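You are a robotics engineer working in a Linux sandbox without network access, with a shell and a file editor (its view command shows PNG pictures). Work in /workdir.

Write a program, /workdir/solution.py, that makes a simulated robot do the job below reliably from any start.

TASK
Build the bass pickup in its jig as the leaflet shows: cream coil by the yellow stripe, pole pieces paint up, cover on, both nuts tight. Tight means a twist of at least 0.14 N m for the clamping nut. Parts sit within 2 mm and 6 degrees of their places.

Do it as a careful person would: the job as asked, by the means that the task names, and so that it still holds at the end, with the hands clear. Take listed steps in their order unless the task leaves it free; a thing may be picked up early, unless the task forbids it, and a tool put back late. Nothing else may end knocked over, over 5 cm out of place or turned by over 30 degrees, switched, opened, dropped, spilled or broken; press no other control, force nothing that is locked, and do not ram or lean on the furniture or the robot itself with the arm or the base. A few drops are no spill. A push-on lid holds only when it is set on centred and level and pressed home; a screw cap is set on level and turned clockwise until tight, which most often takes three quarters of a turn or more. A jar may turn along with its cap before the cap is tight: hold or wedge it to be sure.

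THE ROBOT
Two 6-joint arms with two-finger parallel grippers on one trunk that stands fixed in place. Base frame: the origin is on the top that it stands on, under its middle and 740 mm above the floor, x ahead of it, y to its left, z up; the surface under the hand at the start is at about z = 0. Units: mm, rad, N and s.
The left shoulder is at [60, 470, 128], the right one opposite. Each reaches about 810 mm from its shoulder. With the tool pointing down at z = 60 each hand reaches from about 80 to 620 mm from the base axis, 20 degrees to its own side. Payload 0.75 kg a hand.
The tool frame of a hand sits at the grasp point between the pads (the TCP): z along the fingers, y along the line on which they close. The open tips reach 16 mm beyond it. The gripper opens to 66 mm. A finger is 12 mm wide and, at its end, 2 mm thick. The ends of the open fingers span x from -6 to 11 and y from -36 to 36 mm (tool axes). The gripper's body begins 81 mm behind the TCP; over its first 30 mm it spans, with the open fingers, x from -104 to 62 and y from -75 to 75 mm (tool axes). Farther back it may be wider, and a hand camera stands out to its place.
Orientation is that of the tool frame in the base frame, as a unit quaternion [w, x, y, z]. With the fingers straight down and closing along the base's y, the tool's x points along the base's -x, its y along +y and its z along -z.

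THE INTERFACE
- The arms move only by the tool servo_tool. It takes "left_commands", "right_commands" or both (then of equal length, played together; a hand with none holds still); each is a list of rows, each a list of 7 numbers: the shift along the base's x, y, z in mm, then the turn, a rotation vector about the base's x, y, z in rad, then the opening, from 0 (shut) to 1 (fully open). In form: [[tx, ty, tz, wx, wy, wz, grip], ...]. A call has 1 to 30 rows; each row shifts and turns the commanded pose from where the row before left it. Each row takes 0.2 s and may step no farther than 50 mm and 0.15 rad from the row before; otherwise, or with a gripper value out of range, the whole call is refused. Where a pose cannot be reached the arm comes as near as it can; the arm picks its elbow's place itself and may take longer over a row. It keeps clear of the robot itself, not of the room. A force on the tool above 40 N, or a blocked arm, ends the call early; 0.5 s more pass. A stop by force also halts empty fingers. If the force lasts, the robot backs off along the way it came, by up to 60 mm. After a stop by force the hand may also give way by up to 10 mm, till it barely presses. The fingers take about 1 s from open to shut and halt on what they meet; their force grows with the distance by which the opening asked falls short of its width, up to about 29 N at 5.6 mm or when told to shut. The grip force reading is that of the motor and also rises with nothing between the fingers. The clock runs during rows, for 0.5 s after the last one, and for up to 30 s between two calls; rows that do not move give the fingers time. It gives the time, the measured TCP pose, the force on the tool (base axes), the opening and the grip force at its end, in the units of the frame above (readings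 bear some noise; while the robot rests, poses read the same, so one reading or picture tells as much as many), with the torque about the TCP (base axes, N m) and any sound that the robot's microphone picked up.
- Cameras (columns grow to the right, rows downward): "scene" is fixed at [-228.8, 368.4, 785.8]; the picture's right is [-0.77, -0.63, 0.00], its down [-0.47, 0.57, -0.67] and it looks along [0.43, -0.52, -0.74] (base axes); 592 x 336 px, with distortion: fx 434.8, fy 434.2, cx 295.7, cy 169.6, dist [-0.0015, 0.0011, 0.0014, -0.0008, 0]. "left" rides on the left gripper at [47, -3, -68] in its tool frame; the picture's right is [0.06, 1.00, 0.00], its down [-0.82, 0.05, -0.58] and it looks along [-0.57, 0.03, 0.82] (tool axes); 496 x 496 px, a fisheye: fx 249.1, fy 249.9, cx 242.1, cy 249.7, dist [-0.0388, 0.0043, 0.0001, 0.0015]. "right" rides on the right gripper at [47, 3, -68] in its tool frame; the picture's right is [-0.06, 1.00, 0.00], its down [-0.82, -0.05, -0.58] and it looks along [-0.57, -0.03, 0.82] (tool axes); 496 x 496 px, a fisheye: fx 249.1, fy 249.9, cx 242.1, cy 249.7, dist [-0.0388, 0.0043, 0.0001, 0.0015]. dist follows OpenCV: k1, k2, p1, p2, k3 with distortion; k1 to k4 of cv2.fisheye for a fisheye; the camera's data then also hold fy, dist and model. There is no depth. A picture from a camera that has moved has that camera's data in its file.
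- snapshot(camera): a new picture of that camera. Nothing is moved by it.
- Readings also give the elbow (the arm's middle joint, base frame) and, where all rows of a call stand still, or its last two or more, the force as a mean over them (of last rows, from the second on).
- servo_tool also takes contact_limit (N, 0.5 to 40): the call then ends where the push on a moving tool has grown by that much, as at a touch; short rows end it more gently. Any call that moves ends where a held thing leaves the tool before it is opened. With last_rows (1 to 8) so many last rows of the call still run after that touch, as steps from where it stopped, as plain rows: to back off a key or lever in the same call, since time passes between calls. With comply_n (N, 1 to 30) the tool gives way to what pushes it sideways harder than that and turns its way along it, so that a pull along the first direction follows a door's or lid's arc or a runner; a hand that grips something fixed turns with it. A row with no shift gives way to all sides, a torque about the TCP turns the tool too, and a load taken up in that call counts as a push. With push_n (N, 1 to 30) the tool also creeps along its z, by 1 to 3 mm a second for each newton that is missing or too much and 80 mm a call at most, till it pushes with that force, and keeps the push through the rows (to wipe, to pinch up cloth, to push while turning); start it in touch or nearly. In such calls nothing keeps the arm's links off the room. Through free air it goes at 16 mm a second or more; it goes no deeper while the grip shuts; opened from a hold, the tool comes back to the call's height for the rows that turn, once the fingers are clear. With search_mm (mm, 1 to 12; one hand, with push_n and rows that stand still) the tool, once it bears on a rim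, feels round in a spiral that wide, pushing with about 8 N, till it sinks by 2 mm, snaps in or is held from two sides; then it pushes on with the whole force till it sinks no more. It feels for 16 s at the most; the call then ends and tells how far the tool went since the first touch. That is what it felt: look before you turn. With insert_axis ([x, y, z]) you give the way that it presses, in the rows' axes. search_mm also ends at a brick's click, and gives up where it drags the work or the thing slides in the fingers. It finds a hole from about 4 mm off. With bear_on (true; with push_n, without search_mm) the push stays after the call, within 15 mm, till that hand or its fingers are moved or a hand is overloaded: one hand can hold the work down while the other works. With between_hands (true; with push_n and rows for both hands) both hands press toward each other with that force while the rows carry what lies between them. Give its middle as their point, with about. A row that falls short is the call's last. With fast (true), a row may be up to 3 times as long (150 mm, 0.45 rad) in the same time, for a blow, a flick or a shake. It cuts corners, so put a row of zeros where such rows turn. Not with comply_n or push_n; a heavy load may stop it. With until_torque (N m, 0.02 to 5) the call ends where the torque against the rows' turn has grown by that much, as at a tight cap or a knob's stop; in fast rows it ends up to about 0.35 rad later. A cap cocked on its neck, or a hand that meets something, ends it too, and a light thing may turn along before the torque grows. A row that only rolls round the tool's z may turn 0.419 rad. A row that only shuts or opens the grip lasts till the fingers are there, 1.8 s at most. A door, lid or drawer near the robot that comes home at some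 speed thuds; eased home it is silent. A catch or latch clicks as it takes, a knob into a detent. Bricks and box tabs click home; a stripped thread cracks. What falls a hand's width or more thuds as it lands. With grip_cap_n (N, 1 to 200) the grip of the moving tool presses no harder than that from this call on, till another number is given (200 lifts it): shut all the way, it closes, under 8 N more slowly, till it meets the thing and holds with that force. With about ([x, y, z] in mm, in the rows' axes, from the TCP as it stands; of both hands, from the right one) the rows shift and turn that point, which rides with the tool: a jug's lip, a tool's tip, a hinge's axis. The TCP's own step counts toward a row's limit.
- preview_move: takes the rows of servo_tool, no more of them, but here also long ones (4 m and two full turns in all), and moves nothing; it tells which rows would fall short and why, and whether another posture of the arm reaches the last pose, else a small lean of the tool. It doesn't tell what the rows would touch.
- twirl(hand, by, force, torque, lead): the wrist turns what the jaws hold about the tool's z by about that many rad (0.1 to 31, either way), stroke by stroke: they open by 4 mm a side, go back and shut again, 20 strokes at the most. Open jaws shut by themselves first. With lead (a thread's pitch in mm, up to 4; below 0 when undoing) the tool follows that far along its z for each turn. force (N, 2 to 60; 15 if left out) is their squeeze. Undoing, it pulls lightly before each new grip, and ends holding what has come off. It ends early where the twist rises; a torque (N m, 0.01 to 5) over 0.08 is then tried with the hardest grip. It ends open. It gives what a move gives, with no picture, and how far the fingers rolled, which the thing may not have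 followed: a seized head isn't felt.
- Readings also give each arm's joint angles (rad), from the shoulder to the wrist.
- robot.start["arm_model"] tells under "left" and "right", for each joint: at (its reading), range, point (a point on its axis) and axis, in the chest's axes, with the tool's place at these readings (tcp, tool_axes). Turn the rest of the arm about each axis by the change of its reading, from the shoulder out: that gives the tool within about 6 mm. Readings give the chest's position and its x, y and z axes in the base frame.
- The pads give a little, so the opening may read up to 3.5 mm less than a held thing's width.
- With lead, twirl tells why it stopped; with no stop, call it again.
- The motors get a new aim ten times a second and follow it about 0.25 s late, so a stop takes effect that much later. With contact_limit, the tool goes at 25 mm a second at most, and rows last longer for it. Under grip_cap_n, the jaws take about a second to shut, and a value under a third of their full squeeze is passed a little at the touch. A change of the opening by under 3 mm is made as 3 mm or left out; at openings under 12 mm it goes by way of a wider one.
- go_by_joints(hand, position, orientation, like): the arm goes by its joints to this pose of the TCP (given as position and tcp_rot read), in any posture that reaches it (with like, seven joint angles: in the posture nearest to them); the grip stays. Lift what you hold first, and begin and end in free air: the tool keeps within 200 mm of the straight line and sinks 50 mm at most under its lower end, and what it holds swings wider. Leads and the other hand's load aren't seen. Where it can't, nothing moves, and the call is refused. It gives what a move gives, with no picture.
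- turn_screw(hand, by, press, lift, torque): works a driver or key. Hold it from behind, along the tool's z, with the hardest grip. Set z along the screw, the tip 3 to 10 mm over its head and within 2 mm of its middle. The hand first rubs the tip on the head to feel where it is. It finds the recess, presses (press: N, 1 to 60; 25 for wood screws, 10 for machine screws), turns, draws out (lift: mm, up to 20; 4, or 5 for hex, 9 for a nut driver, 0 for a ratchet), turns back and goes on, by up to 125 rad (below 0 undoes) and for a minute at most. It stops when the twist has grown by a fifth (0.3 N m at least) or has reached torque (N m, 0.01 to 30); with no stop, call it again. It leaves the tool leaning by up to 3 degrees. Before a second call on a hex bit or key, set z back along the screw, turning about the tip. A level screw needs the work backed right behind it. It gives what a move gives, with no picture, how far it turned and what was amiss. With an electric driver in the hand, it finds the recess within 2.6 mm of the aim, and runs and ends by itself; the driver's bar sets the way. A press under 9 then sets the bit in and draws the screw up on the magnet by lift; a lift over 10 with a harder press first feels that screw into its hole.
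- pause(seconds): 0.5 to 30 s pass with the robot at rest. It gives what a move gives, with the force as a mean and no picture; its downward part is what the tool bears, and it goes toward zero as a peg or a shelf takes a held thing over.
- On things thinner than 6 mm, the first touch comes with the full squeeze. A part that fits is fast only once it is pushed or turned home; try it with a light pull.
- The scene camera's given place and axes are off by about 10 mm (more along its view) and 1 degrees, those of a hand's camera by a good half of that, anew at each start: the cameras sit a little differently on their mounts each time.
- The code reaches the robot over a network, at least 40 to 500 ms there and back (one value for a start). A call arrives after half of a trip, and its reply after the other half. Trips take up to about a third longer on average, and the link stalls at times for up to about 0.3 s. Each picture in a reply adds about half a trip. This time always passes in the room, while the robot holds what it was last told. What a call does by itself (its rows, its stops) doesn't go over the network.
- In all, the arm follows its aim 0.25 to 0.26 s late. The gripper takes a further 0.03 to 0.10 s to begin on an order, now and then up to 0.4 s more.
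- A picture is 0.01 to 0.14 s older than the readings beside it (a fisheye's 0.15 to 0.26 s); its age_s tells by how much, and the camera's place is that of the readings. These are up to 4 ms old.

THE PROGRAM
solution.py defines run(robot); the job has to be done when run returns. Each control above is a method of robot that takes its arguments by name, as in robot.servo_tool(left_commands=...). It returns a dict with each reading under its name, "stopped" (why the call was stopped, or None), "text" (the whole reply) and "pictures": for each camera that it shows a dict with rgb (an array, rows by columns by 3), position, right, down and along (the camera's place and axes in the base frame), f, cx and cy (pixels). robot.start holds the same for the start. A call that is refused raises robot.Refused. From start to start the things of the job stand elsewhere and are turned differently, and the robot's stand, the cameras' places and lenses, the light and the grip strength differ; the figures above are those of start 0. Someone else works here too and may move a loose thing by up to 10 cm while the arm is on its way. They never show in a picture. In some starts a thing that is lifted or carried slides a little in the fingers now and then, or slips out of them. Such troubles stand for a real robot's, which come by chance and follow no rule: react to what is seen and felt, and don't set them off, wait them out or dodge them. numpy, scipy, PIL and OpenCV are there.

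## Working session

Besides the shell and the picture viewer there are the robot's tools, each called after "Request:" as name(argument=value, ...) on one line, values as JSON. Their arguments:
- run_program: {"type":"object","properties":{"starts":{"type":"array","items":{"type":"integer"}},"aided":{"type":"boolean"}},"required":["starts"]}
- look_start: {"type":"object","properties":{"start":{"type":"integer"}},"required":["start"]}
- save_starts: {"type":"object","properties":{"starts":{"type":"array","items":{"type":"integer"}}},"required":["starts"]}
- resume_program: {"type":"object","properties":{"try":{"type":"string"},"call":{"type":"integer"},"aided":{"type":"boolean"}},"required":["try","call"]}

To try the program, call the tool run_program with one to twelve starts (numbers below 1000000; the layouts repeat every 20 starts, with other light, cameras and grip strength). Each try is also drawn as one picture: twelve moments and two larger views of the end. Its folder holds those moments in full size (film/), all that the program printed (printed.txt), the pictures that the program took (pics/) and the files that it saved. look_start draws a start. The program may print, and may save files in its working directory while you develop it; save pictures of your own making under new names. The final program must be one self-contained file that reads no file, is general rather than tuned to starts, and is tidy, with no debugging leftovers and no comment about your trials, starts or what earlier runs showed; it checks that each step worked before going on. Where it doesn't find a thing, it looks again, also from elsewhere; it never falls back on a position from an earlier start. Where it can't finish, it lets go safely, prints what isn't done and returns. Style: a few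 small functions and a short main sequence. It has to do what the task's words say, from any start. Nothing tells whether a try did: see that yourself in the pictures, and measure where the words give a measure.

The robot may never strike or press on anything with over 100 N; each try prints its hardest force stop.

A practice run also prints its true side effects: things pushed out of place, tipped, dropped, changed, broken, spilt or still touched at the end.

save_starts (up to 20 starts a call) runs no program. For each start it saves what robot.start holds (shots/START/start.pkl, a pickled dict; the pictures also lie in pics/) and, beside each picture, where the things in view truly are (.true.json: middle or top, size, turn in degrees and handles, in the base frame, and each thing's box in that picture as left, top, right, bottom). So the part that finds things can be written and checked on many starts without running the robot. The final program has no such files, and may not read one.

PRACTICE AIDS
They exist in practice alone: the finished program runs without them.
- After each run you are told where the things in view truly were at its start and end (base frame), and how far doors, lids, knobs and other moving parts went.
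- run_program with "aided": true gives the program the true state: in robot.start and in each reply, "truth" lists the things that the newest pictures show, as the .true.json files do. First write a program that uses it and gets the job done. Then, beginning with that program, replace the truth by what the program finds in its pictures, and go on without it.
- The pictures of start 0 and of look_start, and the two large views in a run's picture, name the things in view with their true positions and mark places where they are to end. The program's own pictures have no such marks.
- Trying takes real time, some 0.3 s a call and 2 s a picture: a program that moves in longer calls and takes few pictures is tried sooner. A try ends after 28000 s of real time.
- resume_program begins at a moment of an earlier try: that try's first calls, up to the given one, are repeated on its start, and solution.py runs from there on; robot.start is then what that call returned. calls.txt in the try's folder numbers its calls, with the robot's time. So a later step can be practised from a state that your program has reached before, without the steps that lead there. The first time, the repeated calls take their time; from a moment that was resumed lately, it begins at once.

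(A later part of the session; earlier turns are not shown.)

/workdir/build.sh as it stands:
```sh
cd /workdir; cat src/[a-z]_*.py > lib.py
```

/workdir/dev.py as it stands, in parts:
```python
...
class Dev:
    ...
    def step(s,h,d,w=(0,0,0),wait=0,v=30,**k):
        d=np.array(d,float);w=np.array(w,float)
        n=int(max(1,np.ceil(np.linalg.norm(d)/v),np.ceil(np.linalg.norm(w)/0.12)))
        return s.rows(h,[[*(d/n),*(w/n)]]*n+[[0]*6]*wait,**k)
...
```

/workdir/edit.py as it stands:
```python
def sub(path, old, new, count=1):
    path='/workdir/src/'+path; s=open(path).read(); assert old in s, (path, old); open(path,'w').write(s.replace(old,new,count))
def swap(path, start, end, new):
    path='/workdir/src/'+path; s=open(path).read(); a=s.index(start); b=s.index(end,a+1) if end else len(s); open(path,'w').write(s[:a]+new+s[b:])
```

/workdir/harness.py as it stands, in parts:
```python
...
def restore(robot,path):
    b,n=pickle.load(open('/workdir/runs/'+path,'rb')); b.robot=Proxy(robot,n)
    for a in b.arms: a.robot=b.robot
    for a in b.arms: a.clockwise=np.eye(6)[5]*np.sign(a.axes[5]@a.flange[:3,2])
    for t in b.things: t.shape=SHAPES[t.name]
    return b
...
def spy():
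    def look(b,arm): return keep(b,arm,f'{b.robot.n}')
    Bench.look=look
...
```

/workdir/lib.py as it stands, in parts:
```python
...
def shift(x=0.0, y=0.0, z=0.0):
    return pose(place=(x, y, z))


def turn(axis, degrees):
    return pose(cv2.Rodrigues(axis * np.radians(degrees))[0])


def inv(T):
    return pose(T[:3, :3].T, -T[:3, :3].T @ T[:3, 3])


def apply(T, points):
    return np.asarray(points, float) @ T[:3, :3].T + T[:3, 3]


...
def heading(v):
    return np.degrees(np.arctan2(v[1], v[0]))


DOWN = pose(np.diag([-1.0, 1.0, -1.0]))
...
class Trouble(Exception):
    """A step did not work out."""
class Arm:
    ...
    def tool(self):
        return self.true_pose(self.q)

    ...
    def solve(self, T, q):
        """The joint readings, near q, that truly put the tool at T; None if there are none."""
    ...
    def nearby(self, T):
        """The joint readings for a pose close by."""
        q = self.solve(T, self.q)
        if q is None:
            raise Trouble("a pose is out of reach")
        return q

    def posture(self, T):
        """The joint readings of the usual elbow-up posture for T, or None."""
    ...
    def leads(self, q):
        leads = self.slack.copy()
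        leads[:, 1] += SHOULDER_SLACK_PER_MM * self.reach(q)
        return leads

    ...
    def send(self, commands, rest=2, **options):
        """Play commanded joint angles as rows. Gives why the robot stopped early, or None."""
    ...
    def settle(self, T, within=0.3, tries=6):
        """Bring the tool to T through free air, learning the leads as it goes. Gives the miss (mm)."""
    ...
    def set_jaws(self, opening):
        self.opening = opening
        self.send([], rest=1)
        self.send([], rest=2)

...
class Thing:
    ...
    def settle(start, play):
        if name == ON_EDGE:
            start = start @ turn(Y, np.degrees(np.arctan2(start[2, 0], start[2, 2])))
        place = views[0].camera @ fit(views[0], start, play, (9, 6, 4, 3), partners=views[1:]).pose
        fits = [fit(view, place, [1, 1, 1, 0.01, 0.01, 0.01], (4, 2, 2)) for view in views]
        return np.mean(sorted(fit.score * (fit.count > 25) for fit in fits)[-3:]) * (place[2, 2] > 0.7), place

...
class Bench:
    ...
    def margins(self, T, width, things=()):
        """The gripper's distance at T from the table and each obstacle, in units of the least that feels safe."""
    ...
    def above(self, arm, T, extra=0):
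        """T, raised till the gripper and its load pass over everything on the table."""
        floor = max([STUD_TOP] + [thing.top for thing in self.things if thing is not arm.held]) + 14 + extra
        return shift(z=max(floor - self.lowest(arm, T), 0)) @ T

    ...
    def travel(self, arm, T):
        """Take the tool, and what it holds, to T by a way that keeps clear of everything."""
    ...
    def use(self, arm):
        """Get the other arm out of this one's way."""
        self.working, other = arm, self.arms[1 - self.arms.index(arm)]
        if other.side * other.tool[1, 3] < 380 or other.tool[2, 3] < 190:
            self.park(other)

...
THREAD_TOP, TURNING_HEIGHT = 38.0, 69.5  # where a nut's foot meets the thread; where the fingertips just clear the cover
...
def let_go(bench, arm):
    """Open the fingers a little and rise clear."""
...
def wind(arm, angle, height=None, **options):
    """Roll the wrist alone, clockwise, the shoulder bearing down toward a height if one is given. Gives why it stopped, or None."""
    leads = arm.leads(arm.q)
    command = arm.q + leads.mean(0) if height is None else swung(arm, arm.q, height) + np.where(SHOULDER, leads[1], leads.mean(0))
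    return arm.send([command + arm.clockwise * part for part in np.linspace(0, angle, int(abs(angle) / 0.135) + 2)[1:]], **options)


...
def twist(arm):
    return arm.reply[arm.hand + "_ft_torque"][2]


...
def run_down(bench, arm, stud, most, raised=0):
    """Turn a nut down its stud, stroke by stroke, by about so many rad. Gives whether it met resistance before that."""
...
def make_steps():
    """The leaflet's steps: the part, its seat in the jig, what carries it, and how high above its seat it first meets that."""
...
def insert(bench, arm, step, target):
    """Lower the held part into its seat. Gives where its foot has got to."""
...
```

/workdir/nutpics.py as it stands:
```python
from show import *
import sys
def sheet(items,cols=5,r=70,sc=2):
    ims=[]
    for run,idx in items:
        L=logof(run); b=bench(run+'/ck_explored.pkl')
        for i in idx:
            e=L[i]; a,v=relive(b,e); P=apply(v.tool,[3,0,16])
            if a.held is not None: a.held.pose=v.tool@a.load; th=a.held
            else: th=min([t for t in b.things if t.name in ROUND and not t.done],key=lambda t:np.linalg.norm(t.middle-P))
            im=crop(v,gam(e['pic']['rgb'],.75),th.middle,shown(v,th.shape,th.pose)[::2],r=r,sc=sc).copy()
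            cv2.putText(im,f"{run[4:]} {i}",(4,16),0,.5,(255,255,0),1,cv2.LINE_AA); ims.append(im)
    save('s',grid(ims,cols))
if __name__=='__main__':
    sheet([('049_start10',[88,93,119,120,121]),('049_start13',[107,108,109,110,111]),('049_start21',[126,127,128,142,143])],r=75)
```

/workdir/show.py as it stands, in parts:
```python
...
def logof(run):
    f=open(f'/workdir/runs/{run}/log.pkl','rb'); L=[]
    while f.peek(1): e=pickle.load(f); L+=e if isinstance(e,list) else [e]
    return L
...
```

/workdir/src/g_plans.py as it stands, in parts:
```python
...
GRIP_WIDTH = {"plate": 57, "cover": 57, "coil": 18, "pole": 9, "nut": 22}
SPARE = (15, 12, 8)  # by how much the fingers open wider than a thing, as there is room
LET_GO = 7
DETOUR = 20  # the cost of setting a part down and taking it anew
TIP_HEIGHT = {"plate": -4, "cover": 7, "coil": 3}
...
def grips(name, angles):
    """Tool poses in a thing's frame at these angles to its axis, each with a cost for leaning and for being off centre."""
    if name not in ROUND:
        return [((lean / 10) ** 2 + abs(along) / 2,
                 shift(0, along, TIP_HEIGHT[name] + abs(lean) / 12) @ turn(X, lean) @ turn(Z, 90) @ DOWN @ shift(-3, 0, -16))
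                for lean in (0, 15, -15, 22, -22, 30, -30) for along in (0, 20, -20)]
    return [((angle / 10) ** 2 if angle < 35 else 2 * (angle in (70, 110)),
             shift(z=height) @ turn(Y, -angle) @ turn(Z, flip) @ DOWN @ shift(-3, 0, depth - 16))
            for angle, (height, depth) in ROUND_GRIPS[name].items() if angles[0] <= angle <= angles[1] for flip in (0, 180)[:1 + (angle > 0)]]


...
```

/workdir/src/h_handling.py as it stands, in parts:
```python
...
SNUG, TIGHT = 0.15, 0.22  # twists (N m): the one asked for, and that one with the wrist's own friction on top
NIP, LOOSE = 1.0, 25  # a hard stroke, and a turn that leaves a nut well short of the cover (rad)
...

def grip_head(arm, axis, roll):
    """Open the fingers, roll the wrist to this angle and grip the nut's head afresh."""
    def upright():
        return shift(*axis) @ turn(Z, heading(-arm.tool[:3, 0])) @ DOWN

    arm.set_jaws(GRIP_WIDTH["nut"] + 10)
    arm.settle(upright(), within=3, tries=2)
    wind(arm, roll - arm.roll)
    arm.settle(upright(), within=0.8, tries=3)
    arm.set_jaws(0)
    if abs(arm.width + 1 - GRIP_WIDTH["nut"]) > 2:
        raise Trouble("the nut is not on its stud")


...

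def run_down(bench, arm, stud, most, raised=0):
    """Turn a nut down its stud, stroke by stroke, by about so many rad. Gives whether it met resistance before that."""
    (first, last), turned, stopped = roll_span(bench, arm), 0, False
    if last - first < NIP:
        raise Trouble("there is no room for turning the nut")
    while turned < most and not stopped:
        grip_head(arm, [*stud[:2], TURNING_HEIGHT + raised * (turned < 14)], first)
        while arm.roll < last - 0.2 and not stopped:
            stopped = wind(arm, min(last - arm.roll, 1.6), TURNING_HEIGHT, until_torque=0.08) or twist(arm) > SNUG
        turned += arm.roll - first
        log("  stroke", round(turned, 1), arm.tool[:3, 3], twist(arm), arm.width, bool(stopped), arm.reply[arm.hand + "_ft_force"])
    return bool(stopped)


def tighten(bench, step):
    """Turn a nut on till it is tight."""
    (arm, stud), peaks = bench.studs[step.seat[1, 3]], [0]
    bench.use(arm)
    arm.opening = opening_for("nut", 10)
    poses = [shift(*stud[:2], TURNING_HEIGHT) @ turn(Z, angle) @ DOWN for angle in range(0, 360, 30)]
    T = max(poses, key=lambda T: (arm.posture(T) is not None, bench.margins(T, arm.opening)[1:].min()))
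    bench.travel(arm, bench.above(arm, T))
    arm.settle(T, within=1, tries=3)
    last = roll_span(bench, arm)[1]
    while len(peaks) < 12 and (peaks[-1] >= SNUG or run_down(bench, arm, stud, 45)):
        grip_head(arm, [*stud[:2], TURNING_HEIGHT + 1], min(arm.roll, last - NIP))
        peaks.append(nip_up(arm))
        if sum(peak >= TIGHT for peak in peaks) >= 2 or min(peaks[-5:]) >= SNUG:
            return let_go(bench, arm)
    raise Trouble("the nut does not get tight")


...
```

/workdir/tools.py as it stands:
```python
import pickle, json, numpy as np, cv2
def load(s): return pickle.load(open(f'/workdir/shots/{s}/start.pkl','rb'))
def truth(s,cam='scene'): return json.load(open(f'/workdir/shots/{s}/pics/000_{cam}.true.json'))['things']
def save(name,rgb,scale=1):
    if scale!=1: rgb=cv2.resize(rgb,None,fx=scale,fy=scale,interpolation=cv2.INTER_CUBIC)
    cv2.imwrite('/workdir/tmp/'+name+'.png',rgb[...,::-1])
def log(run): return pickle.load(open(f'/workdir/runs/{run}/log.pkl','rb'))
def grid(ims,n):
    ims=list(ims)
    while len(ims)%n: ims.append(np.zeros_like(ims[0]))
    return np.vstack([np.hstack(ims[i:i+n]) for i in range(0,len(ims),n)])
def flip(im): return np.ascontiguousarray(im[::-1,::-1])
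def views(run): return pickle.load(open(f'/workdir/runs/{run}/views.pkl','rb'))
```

```bash
cd /workdir && python - <<'EOF'
from show import *
L=logof('050_start3')
for e in L[-1:]:
    print(e['truth'])
print([t for e in L for t in e['truth'] or [] if 'nut' in t['name']][:2])
EOF
cat > solution.py <<'EOF'
import sys; sys.path.insert(0,'/workdir')
import harness, lib
from harness import *
harness.spy()
def nut(b,arm):
    r=b.robot.snapshot(camera=arm.hand); return [(t['centre'],t.get('turn'),{k:v for k,v in t.items() if k not in('centre','turn','size','box','name','top')}) for t in r['truth'] if 'nut' in t['name'] and t['centre'][1]>0]
def nip(b,arm,stud,off,h,roll):
    def upright(): return shift(*stud[:2],h) @ turn(Z, heading(-arm.tool[:3, 0])) @ DOWN @ shift(-off)
    arm.set_jaws(32); arm.settle(upright(),within=3,tries=2); wind(arm,roll-arm.roll); arm.settle(upright(),within=0.6,tries=4); arm.set_jaws(0)
    T0=arm.tool; w=[arm.width]; tw=[]; dr=[]; q0=arm.q; lead=arm.leads(q0).mean(0); axis=apply(T0,[off,0,0])
    for ang in np.linspace(0,1,9)[1:]:
        T=shift(*axis)@turn(Z,-np.degrees(ang))@shift(*-axis)@T0
        if arm.send([arm.solve(T,q0)+lead]): break
        tw.append(twist(arm)); w.append(arm.width); d=apply(inv(arm.tool),axis)-[off,0,0]; dr.append(d)
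        if np.linalg.norm(d)>4.5: break
    print('off',off,'h',h,'tw',np.round(tw,2).tolist(),'w',w[0],max(w),w[-1],'d',dr[-1].round(1) if dr else None,'rolled %.2f'%(arm.roll-q0[5]*arm.clockwise[5]),'F',arm.reply[arm.hand+'_finger_force'],nut(b,arm))
def run(robot):
    b=restore(robot,'049_start9/ck_s13.pkl'); step=make_steps()[-1]; arm,stud=b.studs[step.seat[1,3]]
    b.use(arm); arm.opening=32
    poses = [shift(*stud[:2], TURNING_HEIGHT) @ turn(Z, angle) @ DOWN for angle in range(0, 360, 30)]
    T = max(poses, key=lambda T: (arm.posture(T) is not None, b.margins(T, arm.opening)[1:].min()))
    b.travel(arm, b.above(arm, T)); arm.settle(T, within=1, tries=3)
    run_down(b,arm,stud,45); print(nut(b,arm),arm.roll,b.robot.n)
    for off,h in [(3,70),(3,70),(3,70),(0,70),(1.5,70),(4,70),(3,72),(3,69),(3,70)]:
        nip(b,arm,stud,off,h,np.random.uniform(-1,1))
    let_go(b,arm)
EOF
```

```text
[{'name': 'pickup baseplate', 'centre': [134.0, 201.0, 4.0], 'size': [146.0, 57.0, 8.0], 'yaw': -84.0, 'tilt': 0, 'foot_top_z': [0.0, 8.0]}, {'name': 'pickup coil', 'centre': [203.0, -48.0, 9.0], 'size': [92.0, 18.0, 12.0], 'yaw': -100.0, 'tilt': 90, 'foot_top_z': [0.0, 18.0]}, {'name': 'pole piece', 'centre': [130.0, -327.0, 10.0], 'size': [10.0, 10.0, 20.0], 'yaw': 170.0, 'tilt': 0, 'foot_top_z': [0.0, 20.0]}, {'name': 'pole piece', 'centre': [252.0, -236.0, 10.0], 'size': [10.0, 10.0, 20.0], 'yaw': -160.0, 'tilt': 0, 'foot_top_z': [0.0, 20.0]}, {'name': 'pole piece', 'centre': [207.0, -303.0, 10.0], 'size': [10.0, 10.0, 20.0], 'yaw': 91.0, 'tilt': 0, 'foot_top_z': [0.0, 20.0]}, {'name': 'pickup coil', 'centre': [191.0, -12.0, 6.0], 'size': [92.0, 18.0, 12.0], 'yaw': 68.0, 'tilt': 180, 'foot_top_z': [0.0, 12.0]}, {'name': 'pole piece', 'centre': [72.0, -270.0, 14.0], 'size':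 [10.0, 10.0, 20.0], 'yaw': -90.0, 'tilt': 0, 'foot_top_z': [4.0, 24.0]}, {'name': 'pole piece', 'centre': [171.0, -371.0, 10.0], 'size': [10.0, 10.0, 20.0], 'yaw': 43.0, 'tilt': 0, 'foot_top_z': [0.0, 20.0]}, {'name': 'pole piece', 'centre': [149.0, -288.0, 10.0], 'size': [10.0, 10.0, 20.0], 'yaw': 139.0, 'tilt': 0, 'foot_top_z': [0.0, 20.0]}, {'name': 'pole piece', 'centre': [-9.0, -360.0, 10.0], 'size': [10.0, 10.0, 20.0], 'yaw': -142.0, 'tilt': 0, 'foot_top_z': [0.0, 20.0]}, {'name': 'pickup cover', 'centre': [157.0, -10.0, 30.0], 'size': [146.0, 57.0, 20.0], 'yaw': -93.0, 'tilt': 18, 'foot_top_z': [10.0, 50.0]}, {'name': 'clamping nut', 'centre': [216.0, -288.0, 10.0], 'size': [22.0, 22.0, 30.0], 'yaw': -54.0, 'tilt': 74, 'foot_top_z': [-10.0, 29.0]}, {'name': 'clamping nut', 'centre': [295.0, -272.0, 11.0], 'size': [22.0, 22.0, 30.0], 'yaw': -86.0, 'tilt': 90, 'foot_top_z': [0.0, 22.0]}, {'name': 'leaflet', 'centre': [437.0, -117.0, 133.0], 'size': [420.0, 193.0, 265.0], 'yaw': -89.0, 'tilt': 0, 'foot_top_z': [0.0, 265.0]}]
[{'name': 'clamping nut', 'centre': [183.0, -215.0, 11.0], 'size': [22.0, 22.0, 30.0], 'yaw': -65.0, 'tilt': 90, 'foot_top_z': [0.0, 22.0]}, {'name': 'clamping nut', 'centre': [295.0, -272.0, 11.0], 'size': [22.0, 22.0, 30.0], 'yaw': -86.0, 'tilt': 90, 'foot_top_z': [0.0, 22.0]}]
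```

Request:
resume_program(try="049_start9", call=753, aided=true)

```text
start 9: the program ran to its end; ended at 1597 s after 177 calls; force stops 0; side effects: none; picture: runs/051_start9/film.png
truly, at the start (base frame, mm): pickup baseplate middle [133.0, 235.0, 18.0], turned -90.0 degrees; pickup coil middle [80.0, 51.0, 6.0], turned 82.0 degrees; pole piece middle [154.0, -190.0, 14.0], turned -166.0 degrees; pole piece middle [97.0, -223.0, 10.0], turned -22.0 degrees; pole piece middle [-32.0, -101.0, 10.0], turned -162.0 degrees; pole piece middle [154.0, -280.0, 14.0], turned -90.0 degrees; pickup coil middle [178.0, 349.0, 6.0], turned -5.0 degrees; pole piece middle [133.0, -104.0, 10.0], turned 35.0 degrees; pole piece middle [23.0, -165.0, 10.0], turned 82.0 degrees; pole piece middle [207.0, -146.0, 10.0], turned 40.0 degrees; pole piece middle [41.0, -216.0, 10.0], turned -20.0 degrees; pickup cover middle [304.0, 224.0, 10.0], turned 95.0 degrees; clamping nut middle [266.0, -142.0, 11.0], turned -102.0 degrees; clamping nut middle [369.0, -278.0, 11.0], turned 75.0 degrees; leaflet middle [475.0, -20.0, 133.0], turned -94.0 degrees
truly, at the end (base frame, mm): pickup baseplate middle [163.0, 1.0, 32.0], turned -90.0 degrees; pole piece middle [147.0, -28.0, 40.0], turned -165.0 degrees; pole piece middle [147.0, 29.0, 40.0], turned 45.0 degrees; pole piece middle [147.0, 10.0, 40.0], turned -135.0 degrees; pole piece middle [147.0, -9.0, 40.0], turned -45.0 degrees; pole piece middle [180.0, -28.0, 40.0], turned 45.0 degrees; pole piece middle [180.0, -9.0, 40.0], turned 15.0 degrees; pickup cover middle [163.0, -1.0, 40.0], turned 90.0 degrees; clamping nut middle [163.0, 63.0, 48.0], turned -55.0 degrees; clamping nut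 middle [163.0, -63.0, 49.0], turned -126.0 degrees; leaflet middle [475.0, -20.0, 133.0], turned -94.0 degrees
[([163.0, 63.0, 48.0], None, {'yaw': 9.0, 'tilt': 0, 'foot_top_z': [33.0, 63.0]})] 2.4645173128074496 780
off 3 h 70 tw [0.12, 0.06, 0.2, 0.14, 0.18, 0.2, 0.13, 0.2] w 21.8 21.8 21.8 d [-0.  -0.4  1.2] rolled 0.98 F 22.7 [([163.0, 63.0, 48.0], None, {'yaw': -51.0, 'tilt': 0, 'foot_top_z': [33.0, 63.0]})]
off 3 h 70 tw [0.14, 0.23, 0.2, 0.15, 0.04, 0.06, -0.07, 0.02] w 21.8 23.1 21.8 d [1.5 0.3 2.6] rolled 0.99 F 22.8 [([163.0, 63.0, 48.0], None, {'yaw': -53.0, 'tilt': 0, 'foot_top_z': [33.0, 63.0]})]
off 3 h 70 tw [-0.1, 0.04, 0.27, 0.22, 0.27, 0.21, 0.05] w 23.1 23.1 22.1 d [-5.6 -1.4  1.2] rolled 0.87 F 23.1 [([163.0, 63.0, 48.0], None, {'yaw': -58.0, 'tilt': 0, 'foot_top_z': [33.0, 63.0]})]
  [844] row 3 (left hand): the held thing left the tool; the commanded pose i
off 0 h 70 tw [-0.09, -0.12, 0.01, 0.26, 0.14, 0.12] w 23.1 23.1 22.4 d [-3.3  0.4  2.2] rolled 0.88 F 18.4 [([163.0, 63.0, 48.0], None, {'yaw': -56.0, 'tilt': 0, 'foot_top_z': [33.0, 63.0]})]
off 1.5 h 70 tw [-0.05, -0.05, -0.09, 0.26, 0.24, 0.18, 0.03] w 23.1 23.1 22.4 d [-4.3 -0.4  1.7] rolled 0.86 F 23.1 [([163.0, 63.0, 48.0], None, {'yaw': -57.0, 'tilt': 0, 'foot_top_z': [33.0, 63.0]})]
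off 4 h 70 tw [0.16, 0.04, 0.02, -0.09, 0.0, 0.14, 0.06, 0.02] w 22.4 23.1 23.1 d [ 1.1 -0.3  3.1] rolled 0.98 F 23.5 [([163.0, 63.0, 48.0], None, {'yaw': -56.0, 'tilt': 0, 'foot_top_z': [33.0, 63.0]})]
off 3 h 72 tw [-0.06, 0.27, 0.21, 0.18, 0.19] w 22.4 22.8 22.8 d [-4.6 -0.5  0.8] rolled 0.61 F 23.2 [([163.0, 63.0, 48.0], None, {'yaw': -59.0, 'tilt': 0, 'foot_top_z': [33.0, 63.0]})]
off 3 h 69 tw [0.13, 0.02, -0.07, -0.14, 0.24, 0.22, 0.15, 0.0] w 22.8 23.1 23.1 d [ 0.4 -1.   3.3] rolled 0.99 F 22.4 [([163.0, 63.0, 48.0], None, {'yaw': -56.0, 'tilt': 0, 'foot_top_z': [33.0, 63.0]})]
off 3 h 70 tw [0.09, 0.09, -0.12, -0.07, 0.23, 0.17, 0.08, 0.06] w 22.8 23.1 22.8 d [ 0.2 -0.4  3.6] rolled 1.00 F 22.8 [([163.0, 63.0, 48.0], None, {'yaw': -55.0, 'tilt': 0, 'foot_top_z': [33.0, 63.0]})]
```

```bash
cd /workdir && python - <<'EOF'
from edit import *
swap('h_handling.py','def grip_head(','def run_down(','''def grip_head(arm, axis, roll, offset=0):
    """Open the fingers, roll the wrist to this angle and grip the nut's head afresh, its axis at offset along the tool's x."""
    def upright():
        return shift(*axis) @ turn(Z, heading(-arm.tool[:3, 0])) @ DOWN @ shift(-offset)

    for offset in offset + np.array([0, 1.5, 3]):
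        arm.set_jaws(GRIP_WIDTH["nut"] + 10)
        arm.settle(upright(), within=3, tries=2)
        wind(arm, roll - arm.roll)
        arm.settle(upright(), within=0.8, tries=3)
        arm.set_jaws(0)
        if abs(arm.width + 1 - GRIP_WIDTH["nut"]) < 2.5:
            return
        log("  regrip", arm.width, arm.tool[:3, 3] - axis)
    raise Trouble("the nut is not on its stud")


def nip_up(arm):
    """Turn on in small steps past a whole flat of the head, so that the nut takes all the twist that the pads can give.

    Gives the greatest twist read (N m)."""
    start, leads, twists = arm.tool @ shift(PAD_MIDDLE), arm.leads(arm.q).mean(0), [0]
    for angle in np.linspace(0, np.degrees(NIP), 9)[1:]:
        if arm.send([arm.nearby(start @ turn(Z, angle) @ shift(-PAD_MIDDLE)) + leads]):
            break
        twists.append(twist(arm))
        drift = (arm.tool @ shift(PAD_MIDDLE) - start)[:3, 3]
        log("    ", twists[-1], drift, arm.width)
        if twists[-1] > 2 * SNUG or np.linalg.norm(drift) > 3.5 or arm.tool[2, 3] < TURNING_HEIGHT - 2.5:
            break
    log("  nip", np.array(twists), arm.tool[:3, 3], arm.width)
    return max(twists)


''')
sub('h_handling.py','TURNING_HEIGHT + 1], min(arm.roll, last - NIP))','TURNING_HEIGHT + 0.7], min(arm.roll, last - NIP), PAD_MIDDLE)')
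sub('g_plans.py','LET_GO = 7\n','LET_GO, PAD_MIDDLE = 7, 3\n')
sub('g_plans.py','DOWN @ shift(-3, 0, -16))','DOWN @ shift(-PAD_MIDDLE, 0, -16))')
sub('g_plans.py','DOWN @ shift(-3, 0, depth - 16))','DOWN @ shift(-PAD_MIDDLE, 0, depth - 16))')
EOF
for r in 10 13 21; do echo == $r; awk '/checkpoint s11/{p=1} p' runs/049_start$r/log.txt | grep -v "stroke\|lower\|  jig\|^    " | cut -c1-150 | head -48; done
```

```text
== 10
checkpoint s11 call 442
[82] [83] [84] [85] STOCK nut~[268,-225,11]
FETCH nut right 49.4 [ 268.03 -224.87   11.02] [ 0.72  0.69 -0.  ] to [ 242.5  -307.01   11.  ] lean 20
[86] track nut 0.61 52 [-0.1 -1.3  1.1 -1.9 -0.  -0. ]
[87] track nut 0.64 54 [-0.8 -0.5 -0.9  0.8 -0.2  0. ]
[88] load nut 0.58 31 [-0.6  0.   0.1 -0.   0.6 -0. ]
[89] [90] [91] [92] STOCK nut[257,-309,15]
FETCH nut right 0.2 [ 256.77 -308.57   14.99] [-0. -0.  1.] to [ 168.99 -114.36   38.  ] lean 0
[93] track nut 0.46 26 [ 3.2 -2.6 -0.1  0.  -0.  -0. ]
[94] track nut 0.42 25 [-2.3 -1.3 -0.1  0.  -0.   0. ]
TROUBLE the fingers missed the nut
checkpoint t503 call 503
[95] [96] [97] [98] STOCK nut~[250,-320,11] nut~[260,-284,11]
[99] seated nut 0.27 16 [ 0.1  0.2  1.  -0.   0.   0. ]
   off [0.12 0.25 0.98] jig 0.88 177 0.32
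[100] seated nut 0.16 10 [ 0.3 -0.1  1.   0.   0.   0. ]
   off [0.26 0.14 1.01] jig 0.89 132 0.13
[101] seated nut 0.07 4 [ 0.  -0.   0.6  0.  -0.   0. ]
   off [0.03 0.05 0.58] jig 0.72 131 0.03
[102] [103] [104] [105] STOCK nut~[260,-284,11] nut~[251,-320,11]
FETCH nut right 21.0 [ 250.94 -320.14   11.06] [ 0.5  -0.86 -0.  ] to [ 250. -200.    0.] lean 45
[106] track nut 0.60 47 [-0.2  1.4  0.2 -1.   0.   0. ]
[107] track nut 0.68 52 [-0.2  0.1  0.9  0.4  0.1 -0. ]
[108] load nut 0.79 33 [-1.1 -0.   0.2  0.  -0.1  0. ]
FETCH nut right 0.2 [ 250.1 -200.6   15. ] [0. 0. 1.] to [ 168.99 -114.36   38.  ] lean 0
[109] track nut 0.88 49 [ 2.   0.2  0.3 -0.   0.   0. ]
[110] track nut 0.81 48 [-0.1 -0.4  0.4 -0.   0.  -0. ]
[111] load nut 0.90 28 [-0.4 -0.   0.1  0.   0.3  0. ]
jig  0.82 143 [ 0.5  0.2 -0.7  0.   0.   0. ]
[112] load nut 0.90 28 [-0.5 -0.   0.2  0.   0.3 -0. ]
jig  0.84 134 [ 0.8  0.1 -0.7  0.  -0.   0.1]
  lined up 1 [-0.18  0.11] 3.63
  dip [-0.4  -0.27 -4.38] [-1.5 -4.2  0.4]
[113] seated nut 0.73 43 [-0.5  0.2 -0.5  0.  -0.  -0. ]
   off [0.56 0.19 0.47] jig 0.57 97 0.8
checkpoint s12 call 659
[114] [115] [116] [117] STOCK nut~[262,-284,11]
FETCH nut right 25.9 [ 262.01 -284.05   11.02] [ 0.51 -0.86  0.  ] to [ 250. -280.    0.] lean 45
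[118] track nut 0.58 45 [ 0.1 -2.4 -4.  -6.5 -0.  -0. ]
[119] track nut 0.59 45 [-0.2  0.5  0.1  1.1 -0.1  0. ]
[120] load nut 0.36 16 [ 0.3  0.  -0.1 -0.  -0.1  0. ]
FETCH nut right 0.3 [ 249.36 -280.03   15.  ] [0. 0. 1.] to [168.88  11.64  38.  ] lean 0
[121] track nut 0.29 16 [-5.1 -4.4 -0.  -0.  -0.   0. ]
TROUBLE the nut is no longer where it was
checkpoint t717 call 717
[122] [123] [124] [125] STOCK nut~[250,-289,11]
[126] seated nut 0.29 17 [ 0.  -0.2 -0.3  0.  -0.   0. ]
   off [0.01 0.19 0.3 ] jig 0.91 184 0.32
== 13
== 21
checkpoint s11 call 493
[95] [96] [97] [98] STOCK nut~[320,-237,11] nut~[389,-70,11]
FETCH nut right 30.4 [388.55 -69.94  11.18] [-0.41 -0.91  0.  ] to [ 370. -280.    0.] lean 45
[99] track nut 0.84 56 [-0.7 -1.7 -0.1 -0.4 -0.1  0. ]
[100] track nut 0.91 53 [-0.2  1.   0.1  1.7  0.2 -0. ]
STOP right [378.62 -84.02  82.62] stopped in row 7 (right hand): the held thing left the tool; the commanded pose is now the measured one
TROUBLE the arm met something on its way
checkpoint t523 call 523
[101] [102] [103] [104] STOCK nut~[320,-237,11] nut~[375,-81,11]
[105] seated nut 0.34 20 [ 0.   0.1  0.  -0.   0.  -0. ]
   off [0.02 0.14 0.02] jig 0.92 177 0.32
[106] seated nut 0.21 13 [-0.1 -0.  -0.   0.  -0.  -0. ]
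   off [0.1  0.01 0.04] jig 0.84 102 0.13
[107] seated nut 0.15 9 [ 0.2 -0.   2.   0.   0.  -0. ]
   off [0.16 0.04 1.98] jig 0.79 128 0.06
[108] [109] [110] [111] STOCK nut~[320,-237,11] nut~[375,-80,11]
FETCH nut right 22.6 [374.87 -80.36  10.95] [ 0.18 -0.98  0.  ] to [ 370. -280.    0.] lean 45
[112] track nut 0.40 27 [-0.4  0.8 -2.4  4.9 -0.1  0. ]
[113] track nut 0.38 22 [-0.2 -1.1 -0.8 -2.2 -0.  -0. ]
TROUBLE the nut is no longer where it was
checkpoint t570 call 570
[114] [115] [116] [117] STOCK nut~[320,-237,11] nut~[376,-79,11]
[118] seated nut 0.20 12 [ 0.   0.1 -0.7 -0.  -0.  -0. ]
   off [0.01 0.1  0.74] jig 0.87 162 0.32
[119] seated nut 0.25 15 [ 0.2 -0.1 -0.7  0.   0.   0. ]
   off [0.18 0.15 0.75] jig 0.86 100 0.14
[120] seated nut 0.10 6 [-0.  -0.   0.5  0.  -0.  -0. ]
   off [0.02 0.03 0.55] jig 0.69 104 0.06
[121] [122] [123] [124] STOCK nut~[320,-237,11] nut~[375,-81,11]
FETCH nut right 32.6 [374.83 -80.56  10.94] [ 0.18 -0.98  0.  ] to [ 370. -280.    0.] lean 45
[125] track nut 0.46 31 [-0.7  1.3 -2.5  5.4 -0.2  0. ]
[126] track nut 0.50 29 [-0.8  0.6  0.4  1.6 -0.2  0. ]
[127] load nut 0.73 24 [-1.3  0.   0.2 -0.  -0.4 -0. ]
FETCH nut right 0.0 [ 370.21 -279.65   15.  ] [0. 0. 1.] to [ 269.95 -116.24   38.  ] lean 0
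[128] track nut 0.36 20 [-1.  -3.9 -0.  -0.   0.   0. ]
TROUBLE the nut is no longer where it was
checkpoint t636 call 636
[129] [130] [131] [132] STOCK nut~[319,-237,11] nut~[377,-284,11]
[133] seated nut 0.30 18 [ 0.1  0.2  0.2 -0.  -0.  -0. ]
   off [0.08 0.26 0.16] jig 0.85 159 0.32
[134] seated nut 0.15 9 [ 0.1  0.  -0.  -0.   0.   0. ]
   off [0.07 0.02 0.01] jig 0.84 96 0.13
[135] seated nut 0.08 5 [ 0.  -0.   0.5 -0.   0.  -0. ]
   off [0.02 0.01 0.55] jig 0.83 105 0.06
[136] [137] [138] [139] STOCK nut~[319,-237,11] nut~[377,-286,11]
FETCH nut right 20.4 [ 377.21 -285.67   11.04] [ 0.94 -0.34  0.  ] to [ 410. -320.    0.] lean 45
[140] track nut 0.44 34 [-0.2  3.9 -0.2  8.4  0.   0. ]
[141] track nut 0.55 42 [-0.   0.4  0.2  1.8 -0.   0. ]
```

```bash
cd /workdir && for r in 13 19; do echo == $r; grep -n "FETCH nut\|track nut\|load nut\|TROUBLE\|STOCK.*nut\|STOP" runs/049_start$r/log.txt | grep -v "red\|blue" | cut -c1-150 | head -50; done
```

```text
== 13
81:TROUBLE the pole would not go into its seat
249:[102] [103] [104] [105] STOCK nut~[374,-166,11] nut~[226,-153,11]
250:FETCH nut right 22.4 [ 225.69 -152.65   11.33] [0.95 0.32 0.  ] to [ 210. -280.    0.] lean 45
251:[106] track nut 0.72 47 [-0.5  1.6 -1.4  1.3 -0.1 -0. ]
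252:[107] track nut 0.78 43 [-0.6 -0.1  0.9 -0.5 -0.1  0. ]
253:[108] load nut 0.61 20 [ 0.1 -0.   0.1  0.  -0.1  0. ]
257:FETCH nut right 0.1 [ 209.59 -278.02   15.  ] [0. 0. 1.] to [206.46 -61.39  38.  ] lean 0
258:[109] track nut 0.48 28 [ 0.5 -2.3  0.   0.  -0.   0. ]
259:[110] track nut 0.43 26 [ 2.3 -1.1  0.   0.   0.   0. ]
260:[111] load nut 0.32 9 [-0.8 -0.  -0.  -0.   0.1  0. ]
262:[112] load nut 0.41 12 [-0.8 -0.  -0.   0.   0.2  0. ]
267:TROUBLE the nut is not on its stud
269:[113] [114] [115] [116] STOCK nut~[374,-166,11] nut~[158,-143,11]
276:[120] [121] [122] [123] STOCK nut~[374,-166,11] nut~[159,-144,11]
277:FETCH nut right 40.7 [ 159.38 -144.46   10.99] [0.51 0.86 0.  ] to [ 237.01 -232.5    11.  ] lean 0
278:[124] track nut 0.60 51 [ 0.1  2.6 -2.2  5.4  0.   0. ]
279:[125] track nut 0.58 49 [-0.1 -0.   0.1 -0.1 -0.  -0. ]
280:TROUBLE the fingers did not get down round the nut
282:[126] [127] [128] [129] STOCK nut~[374,-166,11] nut~[159,-144,11]
289:[133] [134] [135] [136] STOCK nut~[159,-144,11] nut~[376,-167,11]
290:FETCH nut right 41.3 [ 375.81 -166.78   11.06] [ 0.72 -0.7  -0.  ] to [ 362.5  -227.01   11.  ] lean 45
291:[137] track nut 0.77 65 [-0.9 -0.2  0.1  1.7 -0.2 -0. ]
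292:[138] track nut 0.73 61 [-0.6 -0.1 -1.1 -0.5 -0.1  0. ]
293:[139] load nut 0.64 43 [-0.7  0.  -0.2 -0.   0.9 -0. ]
296:[140] [141] [142] [143] STOCK nut~[159,-144,11] nut~[372,-240,11]
297:FETCH nut right 20.5 [ 371.56 -240.39   11.09] [ 0.49 -0.87  0.  ] to [ 330. -200.    0.] lean 45
298:[144] track nut 0.59 46 [-0.2  0.2 -1.  -1.   0.  -0. ]
299:[145] track nut 0.62 48 [-0.1  0.8 -0.6  0.5 -0.1  0. ]
300:[146] load nut 0.61 27 [-1.5 -0.   1.  -0.   0.2  0. ]
303:FETCH nut right 0.1 [ 331.07 -198.88   15.  ] [0. 0. 1.] to [206.46 -61.39  38.  ] lean 0
304:[147] track nut 0.73 43 [-0.8  2.1  0.2 -0.   0.   0. ]
305:[148] track nut 0.65 39 [ 0.2 -0.3  0.3 -0.   0.  -0. ]
306:[149] load nut 0.56 18 [0.3 0.  0.1 0.  0.3 0. ]
308:[150] load nut 0.62 20 [ 0.2 -0.   0.1  0.   0.4  0. ]
322:[152] [153] [154] [155] STOCK nut~[158,-144,11]
323:FETCH nut right 47.6 [ 158.39 -143.67   10.87] [0.59 0.81 0.  ] to [322.5   27.01  11.  ] lean 20
324:[156] track nut 0.49 42 [ 0.2 -1.  -0.2 -0.2  0.   0. ]
325:[157] track nut 0.52 44 [-0.1 -0.1  0.   1.   0.  -0. ]
326:[158] load nut 0.53 28 [-0.4 -0.  -0.   0.  -0.6 -0. ]
329:[159] [160] [161] [162] STOCK nut~[331,38,11]
330:FETCH nut left 20.5 [330.82  38.39  10.95] [0.51 0.86 0.  ] to [290. 200.   0.] lean 45
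331:[163] track nut 0.37 26 [-0.2 -3.6 -0.2 -3.8 -0.1  0. ]
332:TROUBLE the nut is no longer where it was
334:[164] [165] [166] [167] STOCK nut~[331,38,11]
341:[171] [172] [173] [174] STOCK nut~[330,39,11]
342:FETCH nut left 26.5 [330.46  38.5   11.02] [0.59 0.81 0.  ] to [330. 200.   0.] lean 45
343:[175] track nut 0.58 45 [ 0.1 -3.1  0.1 -5.7 -0.  -0. ]
344:[176] track nut 0.55 42 [-0.1 -1.1 -5.  -1.7 -0.   0. ]
345:[177] load nut 0.36 15 [-0.9  0.  -0.  -0.  -0.2  0. ]
347:FETCH nut left 0.1 [329.59 199.38  15.  ] [0. 0. 1.] to [206.03  64.61  38.  ] lean 0
== 19
200:[86] [87] [88] [89] STOCK nut~[408,-106,11] nut~[290,-393,11]
201:FETCH nut right 24.9 [ 289.63 -392.65   11.2 ] [-0.2   0.98 -0.  ] to [ 370. -320.    0.] lean 45
202:[90] track nut 0.63 43 [-0.9 -1.   0.3  0.4 -0.  -0. ]
203:[91] track nut 0.80 45 [-0.6  0.   1.1  0.6 -0.1 -0. ]
205:TROUBLE the arm met something on its way
207:[92] [93] [94] [95] STOCK nut~[408,-106,11] nut~[271,-311,11]
214:[99] [100] [101] [102] STOCK nut~[271,-311,11] nut~[407,-106,11]
215:FETCH nut right 41.4 [ 406.64 -106.44   11.  ] [-0.54  0.84 -0.  ] to [222.99 -72.5   11.  ] lean 0
216:[103] track nut 0.78 59 [-0.4 -0.1  0.6 -0.6 -0.  -0. ]
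217:[104] track nut 0.76 56 [-0.3 -0.1  0.3 -0.1 -0.  -0. ]
218:[105] load nut 0.68 27 [-0.3  0.   0.4 -0.   0.1 -0. ]
221:[106] [107] [108] [109] STOCK nut~[271,-311,11] nut~[211,-80,11]
222:FETCH nut right 20.6 [210.86 -80.23  11.17] [-0.83 -0.56 -0.  ] to [210. -80.   0.] lean 45
223:[110] track nut 0.77 60 [-0.1 -0.6 -1.8  3.8  0.   0. ]
224:[111] track nut 0.58 45 [-0.2 -0.2  0.1  0.2 -0.  -0. ]
225:[112] load nut 0.60 25 [-2.6  0.   0.5 -0.  -0.2  0. ]
228:FETCH nut right 0.1 [209.68 -77.76  15.  ] [0. 0. 1.] to [312.56 -62.72  38.  ] lean 0
229:[113] track nut 0.62 34 [-0.1 -0.9  0.1  0.   0.   0. ]
230:[114] track nut 0.60 35 [-0.3  0.5  0.2  0.  -0.  -0. ]
231:[115] load nut 0.57 17 [-0.3 -0.   0.   0.   0.7  0. ]
233:[116] load nut 0.53 16 [-0.4 -0.   0.  -0.   0.7  0. ]
247:TROUBLE no nut part is in sight and in reach
249:[118] [119] [120] [121] STOCK nut~[271,-311,11]
256:TROUBLE no nut part is in sight and in reach
258:[125] [126] [127] [128] STOCK nut~[271,-311,11]
265:TROUBLE no nut part is in sight and in reach
267:[132] [133] [134] [135] STOCK nut~[271,-311,11]
274:TROUBLE no nut part is in sight and in reach
276:[139] [140] [141] [142] STOCK nut~[271,-311,11]
277:[143] [144] [145] [146] [147] [148] [149] [150] [151] [152] [153] [154] [155] [156] STOCK nut~[273,-312,11]
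284:TROUBLE no nut part is in sight and in reach
286:[160] [161] [162] [163] STOCK nut~[273,-312,11]
287:[164] [165] [166] [167] [168] [169] [170] [171] [172] [173] [174] [175] [176] [177] STOCK nut~[274,-312,11]
294:TROUBLE no nut part is in sight and in reach
296:[181] [182] [183] [184] STOCK nut~[274,-312,11]
297:[185] [186] [187] [188] [189] [190] [191] [192] [193] [194] [195] [196] [197] [198] STOCK nut~[270,-312,11]
304:TROUBLE no nut part is in sight and in reach
```

```bash
cd /workdir && sh build.sh && python - <<'EOF'
from nutpics import *
sheet([('049_start13',[106,107,108,109,110,163,175,176,177,178]),('049_start21',[112,113,125,126,127]),('049_start19',[118,119,120,121,111])],r=70)
EOF
```

```text
(no output)
```

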